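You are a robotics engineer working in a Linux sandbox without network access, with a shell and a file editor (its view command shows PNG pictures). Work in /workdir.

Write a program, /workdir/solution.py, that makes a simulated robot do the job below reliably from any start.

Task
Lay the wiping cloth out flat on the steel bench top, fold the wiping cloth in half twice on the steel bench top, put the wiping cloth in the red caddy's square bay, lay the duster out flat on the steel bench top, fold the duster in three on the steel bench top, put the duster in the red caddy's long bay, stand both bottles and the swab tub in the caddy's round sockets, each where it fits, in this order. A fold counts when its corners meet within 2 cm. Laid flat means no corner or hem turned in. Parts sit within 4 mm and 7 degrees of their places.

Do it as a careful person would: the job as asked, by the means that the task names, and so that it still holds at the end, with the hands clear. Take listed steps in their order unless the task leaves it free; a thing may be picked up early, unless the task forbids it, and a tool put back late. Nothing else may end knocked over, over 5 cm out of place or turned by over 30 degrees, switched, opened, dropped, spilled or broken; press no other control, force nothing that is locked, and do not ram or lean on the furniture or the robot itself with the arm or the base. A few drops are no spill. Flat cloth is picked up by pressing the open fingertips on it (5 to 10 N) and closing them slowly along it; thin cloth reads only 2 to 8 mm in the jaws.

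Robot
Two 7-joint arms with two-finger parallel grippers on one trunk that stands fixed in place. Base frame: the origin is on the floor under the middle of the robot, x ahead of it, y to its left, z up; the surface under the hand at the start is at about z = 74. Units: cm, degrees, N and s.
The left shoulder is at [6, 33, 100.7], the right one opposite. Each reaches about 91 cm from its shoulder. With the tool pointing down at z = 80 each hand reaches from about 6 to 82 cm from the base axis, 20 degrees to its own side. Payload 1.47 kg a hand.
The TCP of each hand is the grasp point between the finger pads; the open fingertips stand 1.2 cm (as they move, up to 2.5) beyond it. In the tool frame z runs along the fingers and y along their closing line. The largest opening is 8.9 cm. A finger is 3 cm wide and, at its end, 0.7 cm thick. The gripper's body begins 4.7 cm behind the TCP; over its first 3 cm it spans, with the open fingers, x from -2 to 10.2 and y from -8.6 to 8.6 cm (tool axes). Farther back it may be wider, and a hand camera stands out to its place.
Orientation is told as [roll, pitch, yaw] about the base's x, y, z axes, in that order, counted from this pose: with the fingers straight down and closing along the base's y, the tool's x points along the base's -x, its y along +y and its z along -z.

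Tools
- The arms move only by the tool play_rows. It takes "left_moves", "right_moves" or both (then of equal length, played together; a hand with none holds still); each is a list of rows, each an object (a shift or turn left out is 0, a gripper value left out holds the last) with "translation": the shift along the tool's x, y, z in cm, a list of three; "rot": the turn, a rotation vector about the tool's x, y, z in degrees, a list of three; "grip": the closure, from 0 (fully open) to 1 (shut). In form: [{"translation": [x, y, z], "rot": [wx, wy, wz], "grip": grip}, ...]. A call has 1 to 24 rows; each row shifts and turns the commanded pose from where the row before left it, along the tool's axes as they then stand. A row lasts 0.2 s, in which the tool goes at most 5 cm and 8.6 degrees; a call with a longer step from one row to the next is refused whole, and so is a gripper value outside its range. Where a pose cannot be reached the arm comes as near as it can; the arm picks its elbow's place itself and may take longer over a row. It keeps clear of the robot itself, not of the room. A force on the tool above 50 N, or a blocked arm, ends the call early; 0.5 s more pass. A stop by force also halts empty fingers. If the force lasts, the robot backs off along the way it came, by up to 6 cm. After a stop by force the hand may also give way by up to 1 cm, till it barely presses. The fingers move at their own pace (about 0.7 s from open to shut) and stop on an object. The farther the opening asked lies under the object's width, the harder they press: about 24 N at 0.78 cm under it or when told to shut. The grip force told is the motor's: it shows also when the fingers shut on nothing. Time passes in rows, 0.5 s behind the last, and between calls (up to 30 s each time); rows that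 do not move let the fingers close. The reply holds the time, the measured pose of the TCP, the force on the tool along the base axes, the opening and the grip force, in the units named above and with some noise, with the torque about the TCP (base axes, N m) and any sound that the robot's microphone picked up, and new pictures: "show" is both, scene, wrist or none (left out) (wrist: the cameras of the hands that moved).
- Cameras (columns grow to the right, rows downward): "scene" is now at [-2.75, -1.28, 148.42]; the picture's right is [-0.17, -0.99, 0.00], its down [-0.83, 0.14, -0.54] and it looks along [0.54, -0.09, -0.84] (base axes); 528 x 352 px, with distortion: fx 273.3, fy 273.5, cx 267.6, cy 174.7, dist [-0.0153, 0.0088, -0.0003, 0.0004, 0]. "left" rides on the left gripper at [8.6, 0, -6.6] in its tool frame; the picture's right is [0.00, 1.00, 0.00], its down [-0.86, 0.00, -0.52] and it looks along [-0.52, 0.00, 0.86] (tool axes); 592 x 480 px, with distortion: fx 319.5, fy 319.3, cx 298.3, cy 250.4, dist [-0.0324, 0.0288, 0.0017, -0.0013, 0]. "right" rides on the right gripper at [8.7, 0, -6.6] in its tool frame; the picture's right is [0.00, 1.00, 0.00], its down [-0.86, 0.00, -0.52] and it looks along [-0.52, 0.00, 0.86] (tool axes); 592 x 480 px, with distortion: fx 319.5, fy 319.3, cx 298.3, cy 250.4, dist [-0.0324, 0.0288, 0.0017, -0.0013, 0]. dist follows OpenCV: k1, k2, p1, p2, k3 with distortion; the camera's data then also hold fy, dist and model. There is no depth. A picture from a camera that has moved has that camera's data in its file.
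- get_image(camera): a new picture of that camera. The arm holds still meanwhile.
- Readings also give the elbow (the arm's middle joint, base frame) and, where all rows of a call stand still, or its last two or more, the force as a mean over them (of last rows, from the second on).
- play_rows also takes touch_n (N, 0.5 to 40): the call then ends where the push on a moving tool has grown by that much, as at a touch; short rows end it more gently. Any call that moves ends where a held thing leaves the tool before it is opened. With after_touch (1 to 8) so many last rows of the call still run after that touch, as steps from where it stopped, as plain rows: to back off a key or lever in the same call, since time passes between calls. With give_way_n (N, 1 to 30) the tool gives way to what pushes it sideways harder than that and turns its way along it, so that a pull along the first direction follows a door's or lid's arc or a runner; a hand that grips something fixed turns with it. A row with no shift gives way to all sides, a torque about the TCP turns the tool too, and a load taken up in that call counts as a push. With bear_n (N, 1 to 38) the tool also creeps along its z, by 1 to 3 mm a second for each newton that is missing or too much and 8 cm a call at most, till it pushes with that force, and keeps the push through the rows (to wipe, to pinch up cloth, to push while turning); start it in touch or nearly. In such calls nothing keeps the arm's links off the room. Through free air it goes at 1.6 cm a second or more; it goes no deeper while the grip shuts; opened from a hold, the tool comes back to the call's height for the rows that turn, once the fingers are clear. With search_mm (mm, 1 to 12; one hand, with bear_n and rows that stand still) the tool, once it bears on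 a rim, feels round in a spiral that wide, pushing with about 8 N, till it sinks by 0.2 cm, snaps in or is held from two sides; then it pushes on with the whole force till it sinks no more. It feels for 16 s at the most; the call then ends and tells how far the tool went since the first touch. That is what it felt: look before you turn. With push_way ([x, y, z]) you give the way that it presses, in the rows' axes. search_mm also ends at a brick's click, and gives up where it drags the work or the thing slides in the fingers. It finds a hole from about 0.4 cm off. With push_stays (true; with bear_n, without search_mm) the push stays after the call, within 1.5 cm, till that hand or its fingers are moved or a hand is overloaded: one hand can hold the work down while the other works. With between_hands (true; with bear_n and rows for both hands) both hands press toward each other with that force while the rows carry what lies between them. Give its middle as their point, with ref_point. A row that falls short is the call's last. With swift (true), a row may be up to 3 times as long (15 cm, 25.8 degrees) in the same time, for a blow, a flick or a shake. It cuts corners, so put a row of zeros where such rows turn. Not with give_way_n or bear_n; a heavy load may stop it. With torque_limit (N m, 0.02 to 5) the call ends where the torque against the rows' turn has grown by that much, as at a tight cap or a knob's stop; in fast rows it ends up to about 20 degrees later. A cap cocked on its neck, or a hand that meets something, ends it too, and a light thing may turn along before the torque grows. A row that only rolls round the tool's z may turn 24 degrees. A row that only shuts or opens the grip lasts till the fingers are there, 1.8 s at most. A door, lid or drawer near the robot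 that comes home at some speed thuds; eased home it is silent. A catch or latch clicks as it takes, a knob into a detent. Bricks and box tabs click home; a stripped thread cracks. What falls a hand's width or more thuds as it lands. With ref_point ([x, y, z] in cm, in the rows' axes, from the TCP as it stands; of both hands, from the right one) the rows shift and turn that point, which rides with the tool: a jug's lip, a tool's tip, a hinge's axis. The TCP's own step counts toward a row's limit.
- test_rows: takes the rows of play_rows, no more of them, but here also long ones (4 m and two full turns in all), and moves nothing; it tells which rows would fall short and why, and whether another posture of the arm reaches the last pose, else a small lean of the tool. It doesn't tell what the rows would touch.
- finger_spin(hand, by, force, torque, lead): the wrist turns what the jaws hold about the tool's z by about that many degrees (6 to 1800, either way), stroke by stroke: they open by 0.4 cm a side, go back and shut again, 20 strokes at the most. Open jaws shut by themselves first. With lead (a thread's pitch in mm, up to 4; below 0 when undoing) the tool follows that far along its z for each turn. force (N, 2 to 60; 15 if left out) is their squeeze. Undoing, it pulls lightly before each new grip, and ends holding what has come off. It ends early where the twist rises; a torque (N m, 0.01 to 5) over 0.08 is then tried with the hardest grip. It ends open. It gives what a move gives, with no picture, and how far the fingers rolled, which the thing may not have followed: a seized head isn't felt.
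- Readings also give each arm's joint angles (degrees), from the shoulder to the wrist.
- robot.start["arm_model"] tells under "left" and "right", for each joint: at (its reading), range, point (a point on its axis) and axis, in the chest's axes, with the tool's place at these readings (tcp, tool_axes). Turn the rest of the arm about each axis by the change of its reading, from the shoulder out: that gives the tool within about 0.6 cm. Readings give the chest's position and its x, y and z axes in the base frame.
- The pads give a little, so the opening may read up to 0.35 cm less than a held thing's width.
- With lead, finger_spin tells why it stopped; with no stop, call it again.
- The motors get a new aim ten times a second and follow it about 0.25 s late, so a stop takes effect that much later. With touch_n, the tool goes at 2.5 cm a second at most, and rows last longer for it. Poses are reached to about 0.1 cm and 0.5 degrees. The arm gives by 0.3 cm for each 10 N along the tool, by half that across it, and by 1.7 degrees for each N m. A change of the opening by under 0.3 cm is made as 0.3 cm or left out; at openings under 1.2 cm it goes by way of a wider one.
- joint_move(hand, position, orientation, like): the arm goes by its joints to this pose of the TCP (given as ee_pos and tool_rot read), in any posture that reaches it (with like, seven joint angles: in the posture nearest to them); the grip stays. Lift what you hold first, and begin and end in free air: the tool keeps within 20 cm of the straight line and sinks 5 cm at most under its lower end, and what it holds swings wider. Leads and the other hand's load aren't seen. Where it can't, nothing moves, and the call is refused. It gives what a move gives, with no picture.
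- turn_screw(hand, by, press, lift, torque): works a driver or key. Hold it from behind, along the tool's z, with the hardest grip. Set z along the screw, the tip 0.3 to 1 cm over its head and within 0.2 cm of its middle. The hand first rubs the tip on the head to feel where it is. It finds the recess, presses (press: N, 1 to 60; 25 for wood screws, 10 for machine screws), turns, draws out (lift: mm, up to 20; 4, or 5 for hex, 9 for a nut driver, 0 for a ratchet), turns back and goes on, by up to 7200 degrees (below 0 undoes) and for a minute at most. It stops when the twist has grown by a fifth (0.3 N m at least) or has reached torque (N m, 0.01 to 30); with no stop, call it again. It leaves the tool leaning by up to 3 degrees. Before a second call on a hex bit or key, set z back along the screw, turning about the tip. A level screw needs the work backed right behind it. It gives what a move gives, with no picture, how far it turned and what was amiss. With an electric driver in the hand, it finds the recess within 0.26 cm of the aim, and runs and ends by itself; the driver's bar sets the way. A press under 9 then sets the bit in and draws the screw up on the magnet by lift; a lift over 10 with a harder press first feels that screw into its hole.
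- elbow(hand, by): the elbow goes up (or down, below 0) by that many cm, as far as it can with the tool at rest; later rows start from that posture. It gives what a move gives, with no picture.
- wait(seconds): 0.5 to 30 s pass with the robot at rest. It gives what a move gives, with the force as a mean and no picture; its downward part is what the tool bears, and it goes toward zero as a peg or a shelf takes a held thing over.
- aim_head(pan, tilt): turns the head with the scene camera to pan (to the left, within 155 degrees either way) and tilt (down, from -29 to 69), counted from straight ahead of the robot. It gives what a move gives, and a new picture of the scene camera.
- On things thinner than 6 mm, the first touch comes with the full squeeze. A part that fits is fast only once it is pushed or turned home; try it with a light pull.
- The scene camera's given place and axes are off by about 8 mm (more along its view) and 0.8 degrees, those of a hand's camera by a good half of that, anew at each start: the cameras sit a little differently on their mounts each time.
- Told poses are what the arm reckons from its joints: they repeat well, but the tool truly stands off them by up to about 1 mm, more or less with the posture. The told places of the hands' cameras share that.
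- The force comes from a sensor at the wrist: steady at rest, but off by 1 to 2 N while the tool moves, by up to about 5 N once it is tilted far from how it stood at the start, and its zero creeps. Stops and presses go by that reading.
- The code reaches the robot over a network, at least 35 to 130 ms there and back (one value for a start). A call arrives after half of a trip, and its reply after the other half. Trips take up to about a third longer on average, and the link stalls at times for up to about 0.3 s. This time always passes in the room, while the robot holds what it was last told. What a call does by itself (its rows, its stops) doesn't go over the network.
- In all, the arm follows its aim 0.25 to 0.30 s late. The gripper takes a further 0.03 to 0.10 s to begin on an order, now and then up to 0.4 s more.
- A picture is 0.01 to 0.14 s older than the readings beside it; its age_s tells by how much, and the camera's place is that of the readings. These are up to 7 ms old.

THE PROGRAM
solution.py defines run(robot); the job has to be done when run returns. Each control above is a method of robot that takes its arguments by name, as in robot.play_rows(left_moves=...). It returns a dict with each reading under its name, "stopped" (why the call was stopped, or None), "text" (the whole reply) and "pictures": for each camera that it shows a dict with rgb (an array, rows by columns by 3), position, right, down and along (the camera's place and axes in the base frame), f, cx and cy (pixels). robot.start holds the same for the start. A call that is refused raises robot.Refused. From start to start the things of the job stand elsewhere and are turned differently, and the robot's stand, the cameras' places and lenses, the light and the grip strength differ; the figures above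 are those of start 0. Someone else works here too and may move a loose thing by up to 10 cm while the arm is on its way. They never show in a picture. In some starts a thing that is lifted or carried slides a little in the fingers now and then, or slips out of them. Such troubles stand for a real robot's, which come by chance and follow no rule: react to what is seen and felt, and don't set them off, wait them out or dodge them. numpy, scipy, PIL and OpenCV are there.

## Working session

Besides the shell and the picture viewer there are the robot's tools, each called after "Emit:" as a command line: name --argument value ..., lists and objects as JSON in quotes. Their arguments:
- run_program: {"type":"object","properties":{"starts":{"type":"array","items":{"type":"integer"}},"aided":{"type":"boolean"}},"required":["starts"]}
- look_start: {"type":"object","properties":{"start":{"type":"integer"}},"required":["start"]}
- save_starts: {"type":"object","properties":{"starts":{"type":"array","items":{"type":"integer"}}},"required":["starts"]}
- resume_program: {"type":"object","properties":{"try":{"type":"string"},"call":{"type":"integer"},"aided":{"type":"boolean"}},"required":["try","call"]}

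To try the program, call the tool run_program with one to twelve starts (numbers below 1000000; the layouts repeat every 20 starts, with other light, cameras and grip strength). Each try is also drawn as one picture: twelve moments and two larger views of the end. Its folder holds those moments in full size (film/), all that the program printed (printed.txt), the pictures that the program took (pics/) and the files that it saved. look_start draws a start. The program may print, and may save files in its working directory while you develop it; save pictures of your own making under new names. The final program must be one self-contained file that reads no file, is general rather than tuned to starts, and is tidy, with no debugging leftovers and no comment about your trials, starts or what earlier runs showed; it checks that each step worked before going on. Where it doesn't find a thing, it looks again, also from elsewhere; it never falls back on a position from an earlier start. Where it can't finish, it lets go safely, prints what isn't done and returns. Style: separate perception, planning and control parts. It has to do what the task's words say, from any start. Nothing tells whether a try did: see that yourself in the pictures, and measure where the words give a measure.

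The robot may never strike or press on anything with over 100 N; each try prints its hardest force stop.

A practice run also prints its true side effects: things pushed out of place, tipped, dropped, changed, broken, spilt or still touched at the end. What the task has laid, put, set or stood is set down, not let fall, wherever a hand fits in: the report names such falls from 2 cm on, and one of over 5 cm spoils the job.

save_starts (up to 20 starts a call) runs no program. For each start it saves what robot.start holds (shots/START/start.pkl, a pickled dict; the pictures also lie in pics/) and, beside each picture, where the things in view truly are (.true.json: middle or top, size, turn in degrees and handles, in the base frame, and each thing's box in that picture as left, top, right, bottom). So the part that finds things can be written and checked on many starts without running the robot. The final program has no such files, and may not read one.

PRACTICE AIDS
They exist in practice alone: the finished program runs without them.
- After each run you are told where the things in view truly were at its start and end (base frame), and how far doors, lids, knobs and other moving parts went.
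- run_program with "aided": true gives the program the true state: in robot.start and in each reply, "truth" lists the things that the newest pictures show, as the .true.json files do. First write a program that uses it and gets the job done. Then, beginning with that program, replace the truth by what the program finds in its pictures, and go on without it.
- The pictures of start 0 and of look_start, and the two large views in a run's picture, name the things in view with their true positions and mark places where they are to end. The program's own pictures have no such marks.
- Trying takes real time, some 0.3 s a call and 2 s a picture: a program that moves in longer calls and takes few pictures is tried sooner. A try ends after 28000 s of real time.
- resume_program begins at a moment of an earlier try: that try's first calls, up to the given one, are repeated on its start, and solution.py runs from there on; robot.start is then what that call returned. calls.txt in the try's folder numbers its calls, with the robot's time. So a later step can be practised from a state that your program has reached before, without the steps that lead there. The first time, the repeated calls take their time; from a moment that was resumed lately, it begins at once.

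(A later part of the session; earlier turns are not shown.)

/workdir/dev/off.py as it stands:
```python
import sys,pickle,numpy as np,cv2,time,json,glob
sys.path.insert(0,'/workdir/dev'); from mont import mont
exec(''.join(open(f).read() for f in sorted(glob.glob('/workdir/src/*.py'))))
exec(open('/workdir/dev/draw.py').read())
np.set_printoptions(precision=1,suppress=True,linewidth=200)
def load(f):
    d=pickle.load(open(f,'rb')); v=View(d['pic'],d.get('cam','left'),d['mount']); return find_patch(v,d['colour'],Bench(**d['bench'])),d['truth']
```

```bash
cd /workdir && cat src/h_arms.py src/i_place.py src/l_job.py
```

```text
# ================================================================ control

TIME_ALLOWED = 3000.0
SMALL_TURN = 30.0


class Arms:
    """Moves the two hands and takes pictures."""

    def __init__(self, robot):
        self.robot = robot
        self.readings = dict(robot.start)
        self.mounts = {}
        self.lane = (-41.0, 48.0)
        self.deadline = self.readings["time"] + TIME_ALLOWED

    def call(self, tool, **arguments):
        if self.readings["time"] > self.deadline:
            raise OutOfTime("the job takes too long")
        try:
            reply = getattr(self.robot, tool)(**arguments)
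        except self.robot.Refused as refusal:
            raise Trouble(f"{tool} was refused: {refusal}") from refusal
        self.readings.update(reply)
        return reply

    def look(self, camera):
        picture = self.call("get_image", camera=camera)["pictures"][camera]
        return View(picture, camera, self.mounts.get(camera, np.zeros(6)))

    def opening(self, hand):
        return self.readings[hand + "_grip_width"]

    def force(self, hand):
        return np.array(self.readings[hand + "_wrist_force"], float)

    def pose(self, hand):
        tcp = np.array(self.readings[hand + "_ee_pos"], float)
        turn = Rotation.from_euler("xyz", self.readings[hand + "_tool_rot"], degrees=True)
        along = turn.apply([0, 0, -1])
        lean = unit(along[:2]) * math.degrees(math.acos(min(1.0, -along[2])))
        level = Rotation.from_rotvec([-lean[1], lean[0], 0], degrees=True) * turn
        roll = self.readings[hand + "_joint angles"][6] * (1 if hand == "left" else -1)
        return Pose(tcp + FINGERTIP * along, wrap(heading(level.apply([1, 0, 0])), middle_yaw(hand, tcp) + roll), lean)

    def poses(self, hands=HANDS):
        return {hand: self.pose(hand) for hand in hands}

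    def play(self, rows, **options):
        return self.call("play_rows", **{hand + "_moves": moves for hand, moves in rows.items()}, **options)

    def rows(self, hand, path):
        rows, last = [], self.pose(hand)
        for pose in path:
            rows.append({"translation": (last.axes.T @ (pose.tcp - last.tcp)).tolist(),
                         "rot": Rotation.from_matrix(last.axes.T @ pose.axes).as_rotvec(degrees=True).tolist()})
            if pose.gap is not None:
                rows[-1]["grip"] = closure(pose.gap)
            last = pose
        return rows

    def follow(self, waypoints, step=4.2, turn=7.5, **options):
        """Move through waypoints (hand -> Pose) on straight lines. Returns why it was stopped, or None."""
        last, path = self.poses(waypoints[0]), []
        for goal in waypoints:
            goal = {hand: within_reach(hand, pose) for hand, pose in goal.items()}
            count = max(math.ceil(max(apart(goal[hand].tcp, last[hand].tcp) / step, 1,
                                      math.hypot(goal[hand].yaw - last[hand].yaw,
                                                 apart(goal[hand].lean, last[hand].lean)) / turn)) for hand in goal)
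            path += [{hand: last[hand].blend(goal[hand], (k + 1) / count) for hand in goal} for k in range(count)]
            last = goal
        for first in range(0, len(path), 24):
            part = path[first:first + 24]
            stopped = self.play({hand: self.rows(hand, [row[hand] for row in part]) for hand in last},
                                **options)["stopped"]
            if stopped:
                return stopped
            if any(apart(self.pose(hand).tip, pose.tip) > 1.5 for hand, pose in part[-1].items()):
                return "a hand fell short"
        return None

    def move(self, *waypoints, **options):
        stopped = self.follow(waypoints, **options)
        if stopped:
            raise Trouble(stopped)

    def elbow_out(self, hand):
        """How far the elbow stands sideways off the line from the shoulder to the hand."""
        shoulder = SHOULDERS[hand][:2]
        return abs(across(unit(self.pose(hand).xy - shoulder)) @ (self.readings[hand + "_elbow"][:2] - shoulder))

    def spin(self, yaws):
        """Turn hands on the spot by their joints, which also sets their elbows upright."""
        for hand, yaw in yaws.items():
            pose = self.pose(hand)
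            if abs(yaw - pose.yaw) > SMALL_TURN or self.elbow_out(hand) > 9:
                pose = pose.but(yaw=yaw)
                turn = Rotation.from_matrix(pose.axes @ np.diag([-1.0, 1.0, -1.0])).as_euler("xyz", degrees=True)
                self.call("joint_move", hand=hand, position=pose.tcp.tolist(), orientation=turn.tolist(),
                          like=upright_posture(hand, pose))

    def travel(self, goals):
        """Take hands up, over and down to their goals, keeping them off each other."""
        goals = {hand: within_reach(hand, pose) for hand, pose in goals.items()}
        if any(self.pose(hand).tip[2] < TRAVEL_HEIGHT - 1 for hand in goals):
            self.move({hand: pose.raised_to(max(pose.tip[2], TRAVEL_HEIGHT)) for hand, pose in self.poses(goals).items()})
        over = {hand: pose.raised_to(max(pose.tip[2], TRAVEL_HEIGHT)) for hand, pose in goals.items()}
        yaws = {hand: pose.yaw for hand, pose in goals.items()}
        turned = {hand: self.pose(hand).but(yaw=yaw) for hand, yaw in yaws.items()}
        unturned = {hand: pose.but(yaw=self.pose(hand).yaw) for hand, pose in over.items()}
        if not self._may_spin(turned) or not self._free([turned, over]):
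            there = self._free([unturned, over]) and all(wrist_strain(*item) < 165 for item in unturned.items())
            self.move(unturned if there else {hand: aside(hand, pose) for hand, pose in self.poses().items()})
        self.spin(yaws)
        self.move(over, goals)

    def _may_spin(self, turned):
        now = self.poses()
        spinning = [hand for hand, pose in turned.items() if abs(pose.yaw - now[hand].yaw) > SMALL_TURN]
        return not spinning or (apart(now["left"].xy, now["right"].xy) > 25 and all(
            self.lane[0] < now[hand].xy[1] < self.lane[1] and wrist_strain(hand, turned[hand]) < 165 for hand in spinning))

    def _free(self, waypoints):
        last = self.poses()
        for goal in waypoints:
            goal = {**last, **goal}
            for share in np.linspace(0.1, 1, 10):
                if hands_room({hand: last[hand].blend(goal[hand], share) for hand in HANDS}) < 0.5:
                    return False
            last = goal
        return True

    def open(self, hands, gap):
        self.play({hand: [{"grip": closure(gap)}] * 2 for hand in hands})

    def rise(self, hands, by=8.0):
        self.follow([{hand: pose.moved(up=by) for hand, pose in self.poses(hands).items()}], step=2.5)

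    def _onto_cloth(self, poses, top):
        self.follow([{hand: pose.raised_to(top + 0.4 - fingers_short(pose.gap or 0) + 0.025 * apart(pose.lean, 0))
                      for hand, pose in poses.items()}], step=3)

    def _bear(self, force, *phases):
        """Press on cloth. In each phase the fingers go through some openings while the hands shift evenly.

        The robot stops when cloth leaves the opening fingers; the remaining rows are then played on."""
        rows = {hand: [{}] * 3 for hand in phases[0]}
        for phase in phases:
            for hand, (gaps, shift) in phase.items():
                step = (self.pose(hand).axes.T @ at(np.divide(shift, len(gaps)), 0)).tolist()
                rows[hand] += [{"grip": closure(gap), "translation": step} for gap in gaps]
        for _ in range(3):
            stopped = self.play({hand: moves + [{}] * 2 for hand, moves in rows.items()}, bear_n=force)["stopped"]
            row = re.search(r"row (\d+).*left the tool", stopped or "")
            if not row:
                break
            rows = {hand: moves[int(row[1]) - 1:] for hand, moves in rows.items()}

    def pinch(self, grips, force, top=TABLE + 0.2, shifts=None, slack=0.0):
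        """Press the open fingertips on cloth and shut them along it. Tells whether every hand holds some."""
        self._onto_cloth(grips, top)
        self._bear(force, {hand: (np.linspace(pose.gap, 0, 7)[1:], (shifts or {}).get(hand, (0, 0)))
                           for hand, pose in grips.items()})
        for _ in range(3):
            before = {hand: self.opening(hand) for hand in grips}
            if max(before.values()) < 0.35:
                break
            self.play({hand: [{"grip": 1.0}] * 3 for hand in grips}, bear_n=3.0)
            if all(before[hand] - self.opening(hand) < 0.05 for hand in grips):
                break
        poses = self.poses(grips)
        middle = np.mean([pose.xy for pose in poses.values()], axis=0)
        self.follow([{hand: pose.moved(slack * unit(middle - pose.xy), up=1.5) for hand, pose in poses.items()}], step=0.8)
        return self.hold_cloth(grips)

    def lift_hem(self, grips, out, nip, top=TABLE + 0.2):
        """Pin cloth with the inner fingertips and turn its edge up between the fingers. Tells whether every hand holds it."""
        self._onto_cloth(grips, top)
        self.play({hand: [{}] * 6 for hand in grips}, bear_n=nip.force)
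        self.play({hand: self.rows(hand, hem_turning(self.pose(hand), out, nip)) + [{}] * 2 for hand in grips})
        self.rise(grips, 1.5)
        return self.hold_cloth(grips)

    def squeeze(self, hand):
        """Shut a hand on cloth that stands up between its fingers. Returns the opening."""
        self.play({hand: [{"grip": closure(gap)} for gap in np.linspace(self.opening(hand), 0, 6)[1:]] + [{}] * 3})
        return self.opening(hand)

    def hold_cloth(self, hands):
        return all(self.opening(hand) > 0.04 for hand in hands)

    def smooth(self, poses, outward, gaps, force, pull=0.0, top=TABLE + 0.1):
        """Hold cloth down with one finger and stroke it outward with the other by opening the hand to its gap.

        Two hands first draw the cloth between them straight by `pull` each."""
        self._onto_cloth({hand: pose.but(lean=pose.lean + 1.2 * outward[hand]) for hand, pose in poses.items()}, top)
        middle = np.mean([pose.xy for pose in poses.values()], axis=0)
        begin = {hand: pose.gap or 0.0 for hand, pose in poses.items()}
        draw = {hand: ([begin[hand]] * 3, pull * unit(pose.xy - middle)) for hand, pose in poses.items()}
        stroke = {hand: (np.linspace(begin[hand], gaps[hand], 9)[1:], outward[hand] * (gaps[hand] - begin[hand]) / 2)
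                  for hand in poses}
        self._bear(force, *([draw, stroke] if pull else [stroke]))
        self.rise(poses, 6.0)

    def unpinch(self, hands, gap, force=5.0, top=TABLE):
        """Let go by opening the fingers while they press on the cloth, which draws out the pinched ridge."""
        self._onto_cloth(self.poses(hands), top)
        self._bear(force, dict.fromkeys(hands, (np.linspace(0, gap, 7)[1:], (0, 0))))
        self.rise(hands)

    def unpinch_tips(self, outward):
        """Let go of pinched tips. The inner fingers draw the cloth back from them, so that they can't tip over
        and tuck under, and then take out the slack."""
        self._onto_cloth(self.poses(outward), max(max(self.pose(hand).tip[2] for hand in outward) - 1.5, TABLE + 0.1))
        self._bear(5.0, *({hand: (gaps, shift * way) for hand, way in outward.items()}
                          for gaps, shift in ((np.linspace(0, 4.0, 7)[1:], -2.0), ([4.0] * 3, -2.0), ([4.0] * 6, 6.3))))
        self.rise(outward)

    def sweep_free(self, hands, shift):
        """Let go of a pinched ridge and brush it over."""
        self.open(hands, 3.0)
        self.follow([{hand: pose.moved(shift, up=-0.2) for hand, pose in self.poses(hands).items()}], step=1.0)
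        self.rise(hands)

    def let_go(self, hands, gap):
        """Let go by opening the fingers where they are."""
        self.open(hands, gap)
        self.rise(hands)

    def feel_down(self, hand, z, force=3.0):
        """Lower a hand until it touches something, to z at the lowest. Returns the height of its tip."""
        self.follow([{hand: self.pose(hand).raised_to(z)}], step=0.3, touch_n=force)
        return self.pose(hand).tip[2]

    def slide(self, hand, grip, shift, force=4.0, top=TABLE + 0.5):
        """Press on a cloth and push it along."""
        self._onto_cloth({hand: grip}, top)
        self._bear(force, {hand: ([grip.gap] * min(19, math.ceil(apart(shift, 0) / 1.5) + 1), shift)})
        self.rise([hand])

    def empty_hands(self):
        """Lower whatever the hands hold until it rests, and let go of it."""
        holding = [hand for hand in HANDS if self.hold_cloth([hand]) and self.readings[hand + "_finger_force"] > 8]
        if len(holding) == 2:
            self.follow([{hand: pose.raised_to(TABLE + 4) for hand, pose in self.poses().items()}], step=0.5, touch_n=4.0)
        for hand in holding:
            self.feel_down(hand, TABLE + 1.0, 4.0)
            self.open([hand], min(self.opening(hand) + 3.0, WIDEST))
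        self.follow([{hand: pose.raised_to(max(pose.tip[2], TRAVEL_HEIGHT)) for hand, pose in self.poses().items()}], step=2.5)

    def tauten(self, longest):
        """Draw the hands apart until the cloth between them is straight, or else to `longest`. Returns their distance."""
        line = unit(self.pose("left").xy - self.pose("right").xy)

        def span():
            return apart(self.pose("left").xy, self.pose("right").xy)

        def tension():
            return float((self.force("right") - self.force("left"))[:2] @ line) / 2

        def widen(by, **options):
            self.follow([{hand: self.pose(hand).moved(line * way * by / 2) for hand, way in zip(HANDS, (1, -1))}],
                        **options)

        slack = tension()
        for _ in range(6):
            if span() > longest - 0.3 or not self.hold_cloth(HANDS):
                break
            widen(min(9.0, longest - span()), step=0.2, touch_n=2.2)
            if tension() - slack > 0.6:
                widen(-0.2)
                break
        return span()


def closure(gap):
    return float(np.clip(1 - gap / WIDEST, 0, 1))


# ================================================================ the job

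class Workplace:
    """Knows the bench, the caddy, where the containers stand and the free part of the bench top."""

    def __init__(self, arms):
        self.arms = arms
        self.bench = self.caddy = self.centre = None
        self.containers = {}

    def survey(self):
        """Find the bench and the caddy, and set the hands' cameras right by views of the caddy from several sides."""
        arms = self.arms
        out_of_sight = {"left": np.array([32.0, 45.0, 106.0]), "right": np.array([35.0, -40.0, 106.0])}
        arms.move({hand: Pose(tip, middle_yaw(hand, tip) + np.clip(arms.pose(hand).yaw - middle_yaw(hand, tip), -150, 150))
                   for hand, tip in out_of_sight.items()})
        scene, rough, bench = self.overview()
        arms.lane = (bench.right + 5, bench.left - 3)
        views = []
        for shift, yaw, height, lean in (((0, 4), 70, 36, 0), ((8, 0), 180, 28, 0), ((12, 0), 180, 34, 25),
                                         ((0, 4), 180, 36, 0), ((0, 2), 290, 36, 0)):
            arms.travel({"right": Pose(at(rough.middle + shift, TABLE + height), yaw, np.array([lean, 0.0]), WIDEST)})
            views.append(arms.look("right"))
        arms.travel({"right": Pose(at([32, rough.middle[1] - 5], TABLE + 34), 180)})
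        for yaw in (180, 270):
            arms.travel({"left": Pose(at(rough.middle + [2, 30], TABLE + 34), yaw, np.array([0.0, -20.0]), WIDEST)})
            views.append(arms.look("left"))
        self.caddy, mounts = fit_caddy(views, rough, HANDS)
        arms.mounts.update({**mounts, **fit_mount(scene, self.caddy)})
        dx, dy = self.caddy.middle - rough.middle
        self.bench = Bench(bench.near + dx, bench.far + dx, bench.right + dy, bench.left + dy)
        self.centre = work_centre(self.bench, self.caddy)
        for container in CONTAINERS:
            seen = list(filter(None, (find_standing(view, container, self.bench) for view in views)))
            agreed = [one.foot for one, other in itertools.permutations(seen, 2) if one.agrees(other)]
            if agreed:
                self.containers[container] = np.median(agreed, axis=0)

    def overview(self):
        """A view from the head, and the caddy and the bench roughly as it shows them."""
        for aim in (None, (-12, 57), (-25, 52), (0, 50), (-12, 64)):
            if aim:
                self.arms.call("aim_head", pan=aim[0], tilt=aim[1])
            scene = self.arms.look("scene")
            rough = rough_caddy(scene)
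            if rough is not None:
                with contextlib.suppress(Trouble):
                    return scene, rough, find_bench(scene, rough)
        raise Trouble("the caddy and the bench are not in view")

    def rest(self, hand):
        """Where a hand waits."""
        y = max(self.centre[1] + 30, 38) if hand == "left" else min(self.centre[1] - 32, -25)
        return Pose(at([36, y], TABLE + 24), 180 if hand == "right" else 270, gap=WIDEST)

    def search(self, container):
        """Look from one place after another until two views agree on how a container stands or lies."""
        sightings = []
        for shift, lean in (((14, 8), 28), ((14, -8), 28), ((14, 22), 28), ((24, 8), 40), ((24, -8), 40), ((2, 0), 10),
                            ((4, 16), 10), ((4, 32), 10), ((20, 30), 35), ((4, -14), 10)):
            pose = Pose(at(self.caddy.middle + shift, TABLE + 30), 180, np.array([lean, 0.0]), WIDEST)
            self.arms.travel({"left": self.rest("left"), "right": pose})
            view = self.arms.look("right")
            new = list(filter(None, (find(view, container, self.bench) for find in (find_standing, find_lying))))
            for sighting in new:
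                if any(map(sighting.agrees, sightings)):
                    return sighting
            sightings += new
        raise Trouble(f"the {container.name} is not found")

    def free_spots(self):
        """Places near the middle of the bench top with nothing about them."""
        scene = self.arms.look("scene")
        spots = [self.centre + [dx, dy] for dy in (-10, -2, 6) for dx in (4, -4, 12)]
        return [spot for spot in spots if not shows_cloth(scene, spot, 9) and self.caddy.gap(spot)[0] > 10
                and all(apart(spot, other) > 13 for other in self.containers.values())]

    def caddy_has_moved(self):
        return caddy_has_moved(self.arms.look("scene"), self.caddy)

    def look_at_caddy(self):
        """Find the caddy anew, as it may have been moved."""
        for height, yaw in ((42, 180), (48, 150), (48, 210)):
            self.arms.travel({"left": self.rest("left"), "right": view_pose("right", self.caddy.middle, yaw, height)})
            view = self.arms.look("right")
            for guess in (self.caddy, rough_caddy(view)):
                if guess is not None:
                    with contextlib.suppress(Trouble):
                        self.caddy = fit_caddy([view], replace(guess, half=self.caddy.half))[0]
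                        return
        raise Trouble("the caddy is not in view")

    def socket(self, container):
        """The middle of the floor of a container's socket: by its rim from close by, or else by the caddy's outline."""
        for _ in range(2):
            near = self.caddy.place(container.socket)
            self.arms.travel({"left": self.rest("left"), "right": Pose(at(near - [4, 0], TRAVEL_HEIGHT), 180, gap=WIDEST)})
            view = self.arms.look("right")
            seen = find_socket(view, container, near, 0.8)
            if seen is not None and apart(seen, near) < 0.6 and not caddy_has_moved(view, self.caddy):
                return at(seen, CADDY_FLOOR)
            self.look_at_caddy()
        return at(self.caddy.place(container.socket), CADDY_FLOOR)


def attempt(arms, action, times=3):
    """Do a step; after a trouble, empty the hands and go at it again."""
    for left in reversed(range(times)):
        try:
            return action()
        except Trouble:
            if not left:
                raise
            arms.empty_hands()


def run(robot):
    arms = Arms(robot)
    place = Workplace(arms)
    containers = ContainerWork(arms, place)
    wiping_cloth, duster = WipingClothWork(arms, place, WIPING_CLOTH), DusterWork(arms, place, DUSTER)
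    steps = [("find the bench and the caddy", place.survey),
             ("stand the bottles and the tub out of the way", containers.clear_the_way),
             ("slide the duster out of the way", duster.move_aside),
             ("flatten, fold and stow the wiping cloth", wiping_cloth.put_away),
             ("flatten, fold and stow the duster", duster.put_away)]
    steps += [(f"stand the {container.name} in its socket", functools.partial(containers.seat, container))
              for container in CONTAINERS]
    try:
        while steps:
            attempt(arms, steps[0][1])
            del steps[0]
    except (Trouble, OutOfTime) as trouble:
        print(f"Stopped: {trouble}. Not done: {'; '.join(name for name, _ in steps)}.")
    arms.deadline = math.inf
    with contextlib.suppress(Trouble):
        arms.empty_hands()
        if place.centre is not None:
            arms.travel({hand: place.rest(hand) for hand in HANDS})
```

```bash
cd /workdir && cat src/d_cloth.py && cat dev/hooks.py dev/n10.py dev/build.sh
```

```text
@dataclass
class Tip:
    """A point that stands out of a cloth's outline. `quality` tells how much it looks like a bare corner."""
    place: np.ndarray
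    inward: np.ndarray
    index: int
    quality: float


@dataclass
class Patch:
    """A cloth as seen from above. The outline runs anticlockwise in even steps."""
    outline: np.ndarray
    area: float
    middle: np.ndarray
    whole: bool
    grid: Grid
    inside: np.ndarray
    creases: np.ndarray
    view: View

    def roughness(self, places):
        """The share of these places that shows a hem, fold or wrinkle."""
        return float(np.mean(self.grid.read(self.creases, places) > 0.09))

    def inner_places(self, depth):
        """Places on the cloth at least so far from its outline, or as far as there are any."""
        return self.grid.places(np.argwhere(self.inside > min(depth, 0.8 * self.inside.max()))[:, ::-1])

    def box(self):
        """Middle, direction of the longer side, length and width of the tightest rectangle."""
        middle, size, turn = cv2.minAreaRect(self.outline.astype(np.float32))
        return np.array(middle), toward(turn if size[0] > size[1] else turn + 90), max(size), min(size)


OUTLINE_STEP = 0.15


def find_patch(view, colour, area, height=0.2):
    """The largest patch of a colour over an area (a Bench), or None."""
    grid = Grid(np.array([area.near, area.right]) - 4, np.array([area.far, area.left]) + 4, OUTLINE_STEP)
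    mask, clear, shade = view.from_above([view.coloured(colour), view.clear, np.log(view.bright + 10)],
                                         grid, TABLE + height)
    mask = (cv2.GaussianBlur(mask, (0, 0), 0.8) > 0.5).astype(np.uint8)
    contours = cv2.findContours(cv2.morphologyEx(mask, cv2.MORPH_CLOSE, disc(2)),
                                cv2.RETR_EXTERNAL, cv2.CHAIN_APPROX_NONE)[0]
    contour = max(contours, key=cv2.contourArea, default=None)
    if contour is None or cv2.contourArea(contour) * grid.cell ** 2 < 45:
        return None
    inside = cv2.drawContours(np.zeros_like(mask), [contour], 0, 1, -1)
    depth = cv2.distanceTransform(inside, cv2.DIST_L2, 3)
    outline = even_outline(grid.places(contour[:, 0]))
    shade = cv2.GaussianBlur(shade, (0, 0), 1.3)
    creases = np.hypot(*np.gradient(shade)) / grid.cell * 0.5 * (depth > 4)
    return Patch(outline=outline, area=float(cv2.contourArea(outline.astype(np.float32))),
                 middle=grid.places(np.argwhere(inside).mean(0)[::-1]),
                 whole=bool(clear[cv2.dilate(inside, disc(2)) > 0].min() > 0.5),
                 grid=grid, inside=depth * grid.cell, creases=creases, view=view)


def even_outline(points):
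    """A closed line through the middles of a patch's outer cells, moved out onto its border and evenly spaced."""
    if cv2.contourArea(points.astype(np.float32), oriented=True) < 0:
        points = points[::-1]
    points = (np.roll(points, 1, 0) + 2 * points + np.roll(points, -1, 0)) / 4
    along = np.roll(points, -2, 0) - np.roll(points, 2, 0)
    points = points + 0.45 * OUTLINE_STEP * along[:, ::-1] * [1, -1] / np.maximum(np.hypot(*along.T), 1e-6)[:, None]
    return resampled(points)


def resampled(points, count=None):
    """Evenly spaced points on a closed line: so many, or else OUTLINE_STEP apart."""
    closed = np.vstack([points, points[:1]])
    length = np.concatenate([[0], np.cumsum(np.hypot(*np.diff(closed, axis=0).T))])
    stops = np.linspace(0, length[-1], count or round(length[-1] / OUTLINE_STEP), endpoint=False)
    return np.column_stack([np.interp(stops, length, closed[:, i]) for i in (0, 1)])


def fit_line(points):
    """A point on the best line, its direction from the first point to the last, and the points' scatter."""
    middle = points.mean(0)
    _, spread, axes = np.linalg.svd(points - middle, full_matrices=False)
    return middle, axes[0] * np.sign(axes[0] @ (points[-1] - points[0]) + 1e-9), spread[1] / math.sqrt(len(points))


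def crossing(first, second):
    (p, u), (q, v) = first[:2], second[:2]
    slant = across(u) @ v
    return p + u * (across(q - p) @ v) / slant if abs(slant) > 0.05 else (p + q) / 2


def find_tips(patch):
    """The points that stand out of the outline, best first."""
    line, count = patch.outline, len(patch.outline)
    reach = round(2.2 / OUTLINE_STEP)
    before, after = np.roll(line, reach, 0) - line, np.roll(line, -reach, 0) - line
    opening = np.degrees(np.arctan2(after[:, 0] * before[:, 1] - after[:, 1] * before[:, 0],
                                    (after * before).sum(1))) % 360
    tips = []
    for i in np.argsort(opening):
        if opening[i] > 150:
            break
        if opening[i] > opening[np.arange(i - reach, i + reach + 1) % count].min():
            continue
        arms = [fit_line(line[(i + way * np.arange(4, 27)) % count]) for way in (1, -1)]
        inward = unit(after[i] / apart(after[i], 0) + before[i] / apart(before[i], 0))
        angle = math.degrees(math.acos(np.clip(arms[0][1] @ arms[1][1], -1, 1)))
        blunt = apart(crossing(*arms), line[i])
        fan = np.array([line[i] + r * toward(heading(inward) + a) for r in np.arange(1.2, 5.5, 0.3)
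                        for a in np.linspace(-0.35, 0.35, 9) * min(angle, 100)])
        corner_like = math.exp(-((angle - 88) / 28) ** 2 - (blunt / 0.9) ** 2 - ((arms[0][2] + arms[1][2]) / 0.22) ** 2)
        quality = corner_like * (1 - 0.6 * min(1.0, 2.5 * patch.roughness(fan))) + 0.002 * (150 - opening[i])
        tips.append(Tip(line[i], inward, int(i), quality))
    return sorted(tips, key=lambda tip: -tip.quality)


@dataclass
class Quad:
    """Four straight sides fitted to an outline; the corners run anticlockwise."""
    corners: np.ndarray
    dents: np.ndarray
    waviness: float

    @property
    def sides(self):
        return np.hypot(*(np.roll(self.corners, -1, 0) - self.corners).T)

    @property
    def middle(self):
        return self.corners.mean(0)

    @property
    def skew(self):
        return abs(apart(self.corners[0], self.corners[2]) - apart(self.corners[1], self.corners[3]))


def fit_quad(patch):
    """The patch as a quadrangle, or None. `dents` tells how far the cloth falls short of each corner."""
    middle, along, length, width = patch.box()
    if patch.area < 0.75 * length * width:
        return None
    corners = middle + (np.array([[1, 1], [-1, 1], [-1, -1], [1, -1]]) * [length / 2, width / 2]) @ [along, across(along)]
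    for band in (3.0, 1.2):
        lines, waviness = [], 0.0
        for a, b in zip(corners, np.roll(corners, -1, 0)):
            share = (patch.outline - a) @ (b - a) / apart(a, b) ** 2
            near = np.abs((patch.outline - a) @ across(unit(b - a))) < band
            points = patch.outline[near & (share > 0.17) & (share < 0.83)]
            if len(points) < 0.4 * apart(a, b) / OUTLINE_STEP:
                return None
            lines.append(fit_line(points))
            waviness = max(waviness, np.abs((points - lines[-1][0]) @ across(lines[-1][1])).max())
        corners = np.array([crossing(lines[k - 1], lines[k]) for k in range(4)])
    dents = np.array([max(0.0, ((patch.outline - corner) @ unit(corners.mean(0) - corner)).min()) for corner in corners])
    return Quad(corners, dents, float(waviness))


def hem_lengths(patch, quad):
    """The distances from tip to tip. A corner that is tucked under shortens one of them, however sharp it looks."""
    tips = np.array([patch.outline[np.argmax(patch.outline @ (corner - quad.middle))] for corner in quad.corners])
    return np.hypot(*(np.roll(tips, -1, 0) - tips).T)


def quad_tips(patch, quad):
    """The tips of a cloth that lies almost open."""
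    tips = []
    for k, (corner, dent) in enumerate(zip(quad.corners, quad.dents)):
        arms = [unit(quad.corners[(k + way) % 4] - corner) for way in (1, -1)]
        inward = unit(arms[0] + arms[1])
        place = corner + max(dent - 0.2, 0) * inward
        fan = [place + r * toward(heading(inward) + a) for r in np.arange(1.2, 5.5, 0.3) for a in range(-30, 31, 10)]
        quality = math.exp(-dent / 2.5 - 4 * abs(arms[0] @ arms[1])) * (1 - 0.6 * min(1.0, 2.5 * patch.roughness(fan)))
        tips.append(Tip(place, inward, int(np.hypot(*(patch.outline - place).T).argmin()), quality))
    return tips


def lies_as_seen(patch, view, colour, spot):
    """Whether a close view of a spot agrees with the patch."""
    along = np.roll(patch.outline, -6, 0) - np.roll(patch.outline, 6, 0)
    inward = along[:, ::-1] * [-1, 1] / np.maximum(np.hypot(*along.T), 1e-6)[:, None]
    near = np.hypot(*(patch.outline - spot).T) < 12
    mask, agreed = view.coloured(colour), []
    for depth in (1.3, -2.0):
        places = (patch.outline + depth * inward)[near]
        places = places[(patch.grid.read(patch.inside, places) > 0.8) == (depth > 0)]
        points = np.column_stack([places, np.full(len(places), TABLE + 0.3)])
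        agreed += list(((view.read(mask, points) > 0) == (depth > 0))[view.read(view.clear, points)])
    return len(agreed) < 20 or np.mean(agreed) > 0.8


# ---- dev hooks
import time as _time, pickle as _pickle, os as _os, traceback as _tb
np.set_printoptions(precision=1, suppress=True, linewidth=200)
_LOG = open("log.txt", "w"); _T0 = _time.time(); _N = [0]; _A = [None]; _os.makedirs("dbg", exist_ok=True)
def log(*a):
    s = _A[0].readings if _A[0] else {}
    print(f"[{_N[0]}] t={s.get('time', 0):.0f} r={_time.time() - _T0:.0f}", *a, file=_LOG, flush=True)
def truth(name):
    for t in _A[0].readings.get("truth") or []:
        if t["name"] == name: return t
REAL_LIMIT = [3000]; VERBOSE = [0]
_call = Arms.call
def _logged(self, tool, **k):
    if _time.time() - _T0 > REAL_LIMIT[0] + (150 if self.deadline == math.inf else 0): log("WATCHDOG"); raise OutOfTime("watchdog")
    _before = self.readings["time"]
    _A[0] = self; rep = _call(self, tool, **k); _N[0] += 1
    for cam, pic in rep.get("pictures", {}).items(): self.last_picture = pic
    extra = [l for l in rep["text"].split("\n") if not l.startswith(("left_", "right_", "time", "chest", "head")) and "joints allow" not in l]
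    extra = [l for l in extra if not l.startswith(("hardest press", "stops so far"))]
    if tool == "joint_move" and (VERBOSE[0] or np.abs(np.array(k["like"]) - rep[k["hand"] + "_joint angles"]).max() > 30): log("joint_move", k["hand"], np.array(k["like"]), np.array(rep[k["hand"] + "_joint angles"]), f"{rep['time'] - _before:.1f}s out {self.elbow_out(k['hand']):.1f}")
    if "touch_n" in k and "as much as was asked;" in str(rep.get("stopped")): return rep
    if extra and tool not in ("get_image", "wait") and "bear_n" not in k: log("   !", " | ".join(extra)[:260])
    elif rep.get("stopped"): log("   ! stopped", rep["stopped"])
    return rep
Arms.call = _logged
def _after(cls, name, report):
    f = getattr(cls, name)
    def g(self, *a, **k):
        r = f(self, *a, **k); report(self, r, *a, **k); return r
    setattr(cls, name, g)
def _before(cls, name, report=None):
    f = getattr(cls, name)
    def g(self, *a, **k):
        log(">", name, *(report(self, *a, **k) if report else ())); return f(self, *a, **k)
    setattr(cls, name, g)
def _tinit(self, *a): Exception.__init__(self, *a); log("RAISE", type(self).__name__, *a)
Trouble.__init__ = _tinit
def state(tag, hands=HANDS):
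    a = _A[0]
    log(tag, *[f"| {h[0]} tip {a.pose(h).tip} yaw {a.pose(h).yaw:.0f} F {a.force(h)} w {a.opening(h)}" for h in hands])
_after(Arms, "follow", lambda s, r, wp, *a, **k: r and "touch_n" not in k and state("   follow: " + str(r)[:60] + " goal " + str({h: (p.tip, round(p.yaw)) for h, p in wp[-1].items()}), list(wp[0])))
_after(Arms, "pinch", lambda s, r, grips, *a, **k: log("pinched", a[:1], [s.opening(h) for h in grips]))
_after(Arms, "tauten", lambda s, r, *a: log(f"taut {r:.1f}", s.opening("left"), s.opening("right")))
_after(Arms, "feel_down", lambda s, r, hand, z, *a: log(f"felt {r - z:.2f} over the lowest", s.opening(hand)))
def corner_errors(t, q):
    C = np.array(t["own_corners"]); return np.array([np.hypot(*(q.corners - c[:2]).T).min() for c in C]), C[:, 2] - 74
_LAST = {}
def _seen(self, p, *a, **k):
    t = truth(self.cloth.name) or {}; q = fit_quad(p)
    log("SEE", self.cloth.colour, f"area {p.area / self.cloth.side ** 2:.2f}", "open", t.get("lies_open"), "top", t.get("top_z"),
        f"sides {q.sides} dents {q.dents} wav {q.waviness:.1f} skew {q.skew:.1f}" if q else "", f"short {corner_errors(t, q)[0]}" if q and t and t.get("lies_open", 0) > .88 else "")
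    _pickle.dump(dict(pic=self.arms.last_picture, cam=p.view.camera, mount=self.arms.mounts.get(p.view.camera), truth=t, colour=self.cloth.colour, bench=vars(self.place.bench)), open(f"dbg/{_N[0]:04d}.pkl", "wb"))
    _LAST.update(p=p, t=t, n=_N[0]); show()
_after(ClothWork, "see", _seen); _after(ClothWork, "see_from_right", _seen)
def show(marks=()):
    p, t = _LAST["p"], _LAST["t"]
    cv2.imwrite(f"dbg/{_LAST['n']:04d}.png", draw_patch(p, t.get("own_corners"), marks=marks, text=f"{_os.getcwd().split('start')[-1]}:{_LAST['n']} {t.get('lies_open')}"))
def _approached(self, r, grips, patch):
    show([g.xy for g in grips.values()])
    if not r: log("MOVED")
_after(ClothWork, "approach", _approached)
_after(Workplace, "survey", lambda s, r: _pickle.dump(dict(mounts=s.arms.mounts, bench=vars(s.bench), caddy=vars(s.caddy), containers={c.name: xy for c, xy in s.containers.items()}), open("dbg/survey.sv", "wb")))
_after(Workplace, "caddy_has_moved", lambda s, r: r and log("CADDY MOVED", truth("caddy")))
_after(Workplace, "search", lambda s, r, c: log("searched", c.name[:3], r, truth(c.name)))
_after(ContainerWork, "is_seated", lambda s, r, c: log("SEATED" if r else "NOT SEATED", c.name[:3]))
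_fold_error = fold_error
def fold_error(quad, length, width):
    r = _fold_error(quad, length, width); judge(f"{r:.2f}", "duster" if width < 10 else "wiping cloth"); return r
_after(ClothWork, "is_in_bay", lambda s, r, p: log("IN BAY" if r else "NOT IN BAY", s.place.caddy.beyond(s.cloth.bay, p.outline).max(0)))
_after(ClothWork, "lay_flat", lambda s, r: log("FLAT", s.cloth.colour, _LAST["t"] and (_LAST["t"].get("lies_open"), *corner_errors(_LAST["t"], r[1]))))
for _n in ("shake_loose", "put_down", "push", "fetch", "lay_in_bay", "nudge_into_bay"): _before(ClothWork, _n)
_before(ClothWork, "smooth", lambda s, p, strokes, poses: [f"{k.need:.1f}" for k in strokes.values()])
_before(ClothWork, "spread", lambda s, plan: (plan.nip.inset, "flip" * bool(plan.flip)))
for _n in ("transfer", "put_back", "stand_up"): _before(ContainerWork, _n, lambda s, c, *a: (c.name[:3],))
_before(Arms, "empty_hands"); _before(Workplace, "look_at_caddy")
_fc = find_standing
def find_standing(view, container, bench, near=None):
    r = _fc(view, container, bench, near); t = truth(container.name)
    if _A[0] and _N[0] > 30 and np.allclose(_A[0].last_picture["position"], view.told_place):
        if r is None or t and apart(r.foot, t["centre"][:2]) > 0.4 or near is not None and apart(r.foot, near[:2]) > 0.7: log("  find", container.name[:3], r and r.foot, "expected", near, "true", t and (t["centre"], t["tilt"]))
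        _pickle.dump(dict(pic=_A[0].last_picture, cam=view.camera, mount=_A[0].mounts.get(view.camera), truth=t, name=container.name, bench=vars(bench), near=near), open(f"dbg/c{_N[0]:04d}.pk", "wb"))
    return r
def guarded(f, *a, **k):
    try: return f(*a, **k)
    except Trouble as e: pass
    except OutOfTime: raise
    except Exception: log(_tb.format_exc())
def start_number():
    import re; return int(re.search(r"start(\d+)", _os.getcwd()).group(1))
def resumed(robot, run):
    arms = Arms(robot); _A[0] = arms; place = Workplace(arms)
    d = _pickle.load(open(f"/workdir/runs/{run}_start{start_number()}/dbg/survey.sv", "rb"))
    arms.mounts.update(d["mounts"]); place.bench = b = Bench(**d["bench"]); place.caddy = Caddy(**d["caddy"])
    arms.lane = (b.right + 5, b.left - 3); place.centre = work_centre(b, place.caddy)
    return arms, place
whole_job = run
def run(robot):
    global _T0; _T0 = _time.time()
    try: guarded(main, robot)
    except OutOfTime: pass
    log("END")
def judge(tag, name):
    t = truth(name)
    if not t: return log("JUDGE", tag)
    C = np.array(t["own_corners"]); D = np.linalg.norm(C[:, None] - C[None], axis=2)
    if name == "duster":
        k = 0 if D[0, 1] > D[0, 3] else 1; C = np.roll(C, -k, 0); u = unit((C[1] - C[0] + C[2] - C[3])[:2]); v = across(u)
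        log("JUDGE", tag, f"len {D[k, (k + 1) % 4]:.1f} {D[(k + 2) % 4, (k + 3) % 4]:.1f} across", np.abs([(C[3] - C[0])[:2] @ v, (C[2] - C[1])[:2] @ v]), "along", np.array([(C[3] - C[0])[:2] @ u, (C[2] - C[1])[:2] @ u]), "z", C[:, 2] - 74)
    else: log("JUDGE", tag, "pairs", np.array([D[0, 1], D[2, 3], D[0, 3], D[1, 2], D[0, 2], D[1, 3]]), "z", C[:, 2] - 74)
REAL_LIMIT[0] = 1500
def snap(arms, cam, name):
    cv2.imwrite(f"dbg/{name}.png", arms.look(cam).rgb[..., ::-1].astype(np.uint8))
_H = [0]; _HANG = [0]
def _lifted(s, r, grips, *a, **k):
    log("pinched", "hem", [s.opening(h) for h in grips]); _H[0] += 1
    if _H[0] <= 2 or not r or len(grips) == 1: snap(s, "right", f"g{_N[0]}")
_after(Arms, "lift_hem", _lifted); _before(ClothWork, "spread_by_hem")
def _carried(s, r, wp, **k):
    if k.get("step") == 2.4 and _HANG[0] > 0:
        _HANG[0] -= 1; snap(s.arms, "scene", f"h{_N[0]}"); t = truth(s.cloth.name)
        if t: log("HANG", np.array(t["own_corners"]) - np.mean([p.tip for p in s.arms.poses().values()], axis=0) @ np.eye(3) if 0 else str((np.array(t["own_corners"]) - np.mean([p.tip for p in s.arms.poses().values()], axis=0)) @ Rotation.from_euler("z", 20, degrees=True).as_matrix()).replace("\n", ""))
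_after(ClothWork, "carry", _carried)
def best_hem(w, patch, quad):
    for worth, k in sorted(((c[0], k) for k, c in enumerate(spread_choices(patch, quad, w.cloth))), reverse=True):
        plan = plan_hem_grips(quad, k)
        if plan: return plan
def main(robot):
    global HEM_TURN
    n = start_number() % 12
    tested = HEM_TURN
    late = ((2.9, None), (2.4, None), (2.0, None), (1.8, 1), (1.65, 7), (1.45, 13), (1.2, 17), (0.9, 15), (0.6, 9), (0.3, 4), (0, 0))
    arms = Arms(robot); _A[0] = arms; place = Workplace(arms); place.survey()
    containers = ContainerWork(arms, place); containers.clear_the_way()
    blue, duster = WipingClothWork(arms, place, WIPING_CLOTH), DusterWork(arms, place, DUSTER)
    w, other = (blue, duster) if n % 3 == 0 else (duster, blue)
    other.move_aside()
    ops = ["hem", "corner", "hem", "corner", "hem"]; peeled = False; count = 0
    for k in range(16):
        patch = w.see(); quad = fit_quad(patch); share = patch.area / w.cloth.side ** 2
        with contextlib.suppress(Setback):
            if quad is not None and share > 0.8:
                if not ops or arms.readings["time"] > 400: break
                op = ops.pop(0); plan = best_hem(w, patch, quad); _HANG[0] = int(len(ops) >= 3)
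                if op == "hem" and plan:
                    count += 1; HEM_TURN = late if (n + count) % 2 else tested; log("TURN", "late" if HEM_TURN is late else "tested")
                    if w.approach(plan[0], patch): w.spread_by_hem(*plan)
                else: w.released = []; w.open_further(patch, quad, False)
            elif 0.38 < share < 0.56 and not peeled and peeling_stroke(patch): w.push(patch, *peeling_stroke(patch), 2.5); peeled = True
            else: w.open_further(patch, quad, False); peeled = False
    HEM_TURN = tested; _HANG[0] = 0
    w.put_away()
#!/bin/bash
cd /workdir; cat src/*.py dev/draw.py dev/hooks.py dev/$1.py > solution.py; python3 -m py_compile solution.py
```

```bash
cd /workdir && cat dev/pick.py dev/brief.py dev/sheet.py | head -80; ls shots | head -30; ls runs | tail -40 | tr '\n' ' '; grep -h "SEE yellow" runs/037_start65/log.txt | head -30
```

```text
import sys; exec(open('/workdir/dev/off.py').read())
# pick.py run cols size half s:n ...
run,cols,size,half=sys.argv[1],int(sys.argv[2]),int(sys.argv[3]),float(sys.argv[4]); ims=[]
for a in sys.argv[5:]:
  s,ns=a.split(':')
  for n in ns.split(','):
    d=pickle.load(open(f'/workdir/runs/{run}_start{s}/dbg/{int(n):04d}.pkl','rb')); v=View(d['pic'],d.get('cam','left'),d['mount']); t=d['truth']
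    p=find_patch(v,d['colour'],Bench(**d['bench'])); m=p.box()[0]; g=Grid(m-half,m+half,2*half/size)
    im=v.from_above([v.rgb],g,74.5)[0][::-1,::-1,::-1][:size,:size]; ch=0 if d['colour']=='blue' else 2
    med=np.median(v.from_above([v.rgb],p.grid,74.5)[0][...,2-ch][p.inside>1]); im=np.clip((im[...,ch:ch+1]/med-1)*300+im/med*170,0,255).astype(np.uint8).copy()
    for i,c in enumerate(t.get('own_corners',[])):
        px=tuple(int(x) for x in (size-1-(np.array(c[:2])-g.low)/g.cell)[::-1]); cv2.circle(im,px,3,(0,0,255),1); cv2.putText(im,str(i),(px[0]+3,px[1]-3),0,.35,(0,0,255),1)
    cv2.putText(im,f'{s}:{n}',(2,14),0,.5,(0,255,0),1); ims.append(im)
mont(ims,'/workdir/pics/m.png',cols,size,size)
import sys,re,glob
run=sys.argv[1]; only=sys.argv[2].split(',') if len(sys.argv)>2 else None
for d in sorted(glob.glob(f'/workdir/runs/{run}_start*'),key=lambda d:int(d.split('start')[-1])):
    s=d.split('start')[-1]
    if only and s not in only: continue
    out=[]
    for l in open(d+'/log.txt'):
        m=re.match(r'\[(\d+)\] t=(\d+) r=(\d+) (.*)',l)
        if not m: continue
        n,t,r,x=m.groups(); x=re.sub(r'\s+',' ',x).replace('[ ','[').strip()
        if x.startswith('SEE'):
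            a=re.search(r'area (\S+)',x).group(1); sd=re.search(r'sides \[(.*?)\] dents \[(.*?)\]',x)
            out.append(f"{x[4]}{n}:{a[1:]}"+(f"(s{min(map(float,sd.group(1).split())):.0f} d{max(map(float,sd.group(2).split())):.1f})" if sd and float(a)>.75 else ''))
        elif x.startswith('> smooth'): out.append('iron')
        elif x.startswith('> spread'): out.append('FLIP' if 'flip' in x else 'SPR')
        elif x.startswith('pinched'): out.append('<'+','.join(v.strip()[1:] if v.strip().startswith('0.') else v.strip() for v in re.search(r'\[(.*)\]',x).group(1).split(','))+'>')
        elif x.startswith(('taut','joint_move')): pass
        elif x.startswith('FLAT'): out.append('\n   '+re.sub(r'array|[()]','',x)+f' t={t}')
        elif x.startswith('JUDGE'): out.append('\n   '+re.sub(r' z \[.*','',x))
        elif x.startswith('felt'): out.append('felt'+x.split()[1])
        elif x.startswith('> '): out.append(x[2:])
        elif x.startswith('END'): out.append(f'END t={t} r={r}')
        elif x.startswith('follow:'): pass
        else: out.append('{'+x[:110]+'}')
    print('==',s,' '.join(out))
import sys
from PIL import Image
d,cols=sys.argv[1],int(sys.argv[2]); names=sys.argv[3:]
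ims=[]
for n in names:
    im=Image.open(f'/workdir/runs/{d}/dbg/{n}.png')
    if im.size[0]==528: im=im.crop((110,40,370,250)).resize((592,480),Image.LANCZOS)
    ims.append(im.resize((592,480)))
m=Image.new('RGB',(592*cols,480*((len(ims)+cols-1)//cols)))
for i,im in enumerate(ims): m.paste(im,((i%cols)*592,(i//cols)*480))
m.save('/workdir/pics/m.png')
0
1
10
11
12
13
14
15
16
17
18
19
2
3
4
5
6
7
8
9
032_start51 032_start58 033_start40 033_start41 033_start42 033_start43 033_start44 033_start45 033_start46 033_start47 033_start48 033_start49 033_start50 033_start51 034_start40 035_start40 036_start52 036_start53 036_start54 036_start55 036_start56 036_start57 036_start58 036_start59 036_start60 036_start61 036_start62 036_start63 037_start64 037_start65 037_start66 037_start67 037_start68 037_start69 037_start70 037_start71 037_start72 037_start73 037_start74 037_start75 [63] t=104 r=103 SEE yellow area 0.24 open 0.25 top 78.9  
[73] t=125 r=131 SEE yellow area 0.37 open 0.38 top 78.9  
[93] t=169 r=228 SEE yellow area 0.55 open 0.56 top 77.1  
[115] t=219 r=313 SEE yellow area 0.95 open 0.97 top 75.4 sides [26.5 26.1 26.7 26.6] dents [1.  0.4 0.4 1.6] wav 0.3 skew 1.5 short [1.4 1.6 0.3 0.3]
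[138] t=265 r=380 SEE yellow area 0.96 open 0.98 top 75.1 sides [26.5 26.5 26.8 26.3] dents [0.5 0.5 1.8 0.8] wav 0.3 skew 1.3 short [0.9 3.1 0.7 0.4]
[156] t=303 r=452 SEE yellow area 0.96 open 0.98 top 75.4 sides [26.5 26.4 26.6 26.8] dents [1.8 0.5 1.8 0.7] wav 0.2 skew 0.7 short [0.9 3.3 1.4 3.2]
[178] t=349 r=522 SEE yellow area 0.97 open 0.99 top 75.2 sides [26.9 26.6 26.7 26.7] dents [0.6 1.9 0.1 1.8] wav 0.2 skew 0.8 short [0.8 3.1 0.5 3.7]
[195] t=386 r=598 SEE yellow area 0.97 open 0.98 top 75.3 sides [27.  26.8 26.5 26.5] dents [2.6 0.1 1.7 0.6] wav 0.2 skew 1.3 short [0.8 3.1 1.  3.3]
[216] t=435 r=667 SEE yellow area 0.97 open 0.98 top 75.3 sides [26.9 27.  26.6 26.3] dents [2.6 0.2 1.8 0.1] wav 0.2 skew 0.8 short [0.2 3.7 0.9 3.1]
[218] t=436 r=669 SEE yellow area 0.97 open 0.98 top 75.3 sides [26.9 27.  26.6 26.3] dents [2.6 0.2 1.8 0. ] wav 0.2 skew 0.8 short [0.2 3.7 0.9 3.1]
[231] t=464 r=694 SEE yellow area 0.96 open 0.98 top 75.3 sides [26.6 26.4 27.  26.5] dents [0.  2.6 0.3 1.6] wav 0.2 skew 1.3 short [0.2 3.6 0.9 3.2]
[239] t=478 r=710 SEE yellow area 0.95 open 0.97 top 75.0 sides [26.5 26.2 26.7 26.4] dents [0.2 2.5 0.  1.5] wav 0.1 skew 1.5 short [0.2 3.5 0.4 3.1]
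[260] t=527 r=789 SEE yellow area 0.97 open 0.98 top 75.6 sides [26.6 26.3 27.1 26.8] dents [1.9 0.6 2.8 0.3] wav 0.2 skew 0.4 short [0.1 2.9 1.  3.7]
[268] t=542 r=806 SEE yellow area 0.97 open 0.99 top 75.6 sides [26.6 26.5 26.7 26.6] dents [0.2 1.9 0.  1.3] wav 0.2 skew 0.8 short [0.2 2.9 0.1 2.8]
[281] t=568 r=830 SEE yellow area 0.97 open 0.99 top 75.6 sides [27.  25.9 26.7 26.6] dents [0.2 0.8 0.1 1.2] wav 0.2 skew 0.9 short [0.5 1.  0.2 2.8]
[289] t=582 r=845 SEE yellow area 0.97 open 0.98 top 76.1 sides [26.8 26.  26.6 26.7] dents [0.3 0.8 0.  1.1] wav 0.2 skew 1.0 short [0.3 1.  0.1 2.7]
[302] t=608 r=867 SEE yellow area 0.97 open 0.99 top 76.1 sides [27.  25.8 26.7 26.8] dents [0.2 0.8 0.1 1.1] wav 0.2 skew 0.9 short [0.2 1.1 0.1 2.6]
[310] t=622 r=884 SEE yellow area 0.97 open 0.98 top 76.1 sides [26.8 25.8 26.6 26.8] dents [0.4 0.7 0.1 1.1] wav 0.2 skew 1.2 short [0.2 1.  0.1 2.6]
[313] t=628 r=888 SEE yellow area 0.96 open 0.98 top 76.1 sides [26.6 25.8 26.6 26.6] dents [0.3 0.6 0.1 1.4] wav 0.1 skew 1.3 short [0.2 1.  0.1 2.5]
[335] t=678 r=956 SEE yellow area 0.96 open 0.97 top 76.2 sides [26.6 25.9 27.2 26.9] dents [0.7 1.9 1.8 0.7] wav 0.3 skew 0.8 short [0.6 0.7 4.5 3.1]
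[348] t=699 r=977 SEE yellow area 0.96 open 0.97 top 74.9 sides [26.6 26.4 25.8 26.8] dents [0.7 1.1 0.4 0.7] wav 0.2 skew 0.0 short [0.5 0.7 1.2 2.2]
[361] t=726 r=998 SEE yellow area 0.96 open 0.97 top 74.9 sides [27.  26.1 26.3 26.1] dents [0.6 0.3 1.1 0.4] wav 0.2 skew 0.2 short [0.2 0.5 1.1 2.3]
[383] t=774 r=1059 SEE yellow area 0.80 open 0.8 top 76.6 sides [26.7 23.6 26.9 19.3] dents [0.  0.  0.1 0.4] wav 0.7 skew 3.0 
[396] t=803 r=1081 SEE yellow area 0.86 open 0.88 top 75.6 sides [26.5 22.9 26.8 23.6] dents [1.4 0.  0.  0.4] wav 0.4 skew 1.0 
[409] t=830 r=1102 SEE yellow area 0.86 open 0.87 top 75.8 sides [26.6 22.9 26.7 23.7] dents [0.8 0.1 0.  0.5] wav 0.2 skew 1.1 
[422] t=857 r=1123 SEE yellow area 0.87 open 0.89 top 75.9 sides [26.7 22.8 26.7 24.2] dents [0.7 0.  0.  0.4] wav 0.2 skew 0.4 short [2.7 0.9 0.8 2.4]
[444] t=906 r=1206 SEE yellow area 0.71 open 0.72 top 76.7 sides [25.9 22.6 26.8 17.5] dents [0.1 1.  0.9 0.5] wav 0.5 skew 0.4 
[467] t=958 r=1284 SEE yellow area 0.84 open 0.85 top 76.2 sides [26.7 23.  26.9 22.6] dents [1.  0.8 0.3 1.2] wav 0.2 skew 1.3 
[478] t=979 r=1305 SEE yellow area 0.83 open 0.85 top 76.2 sides [26.6 23.  26.9 22.3] dents [0.3 0.5 0.4 1.2] wav 0.2 skew 1.2 
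[491] t=1009 r=1328 SEE yellow area 0.84 open 0.85 top 75.5 sides [26.4 22.6 27.1 22.5] dents [0.2 0.4 0.  0.3] wav 0.2 skew 0.4 
```

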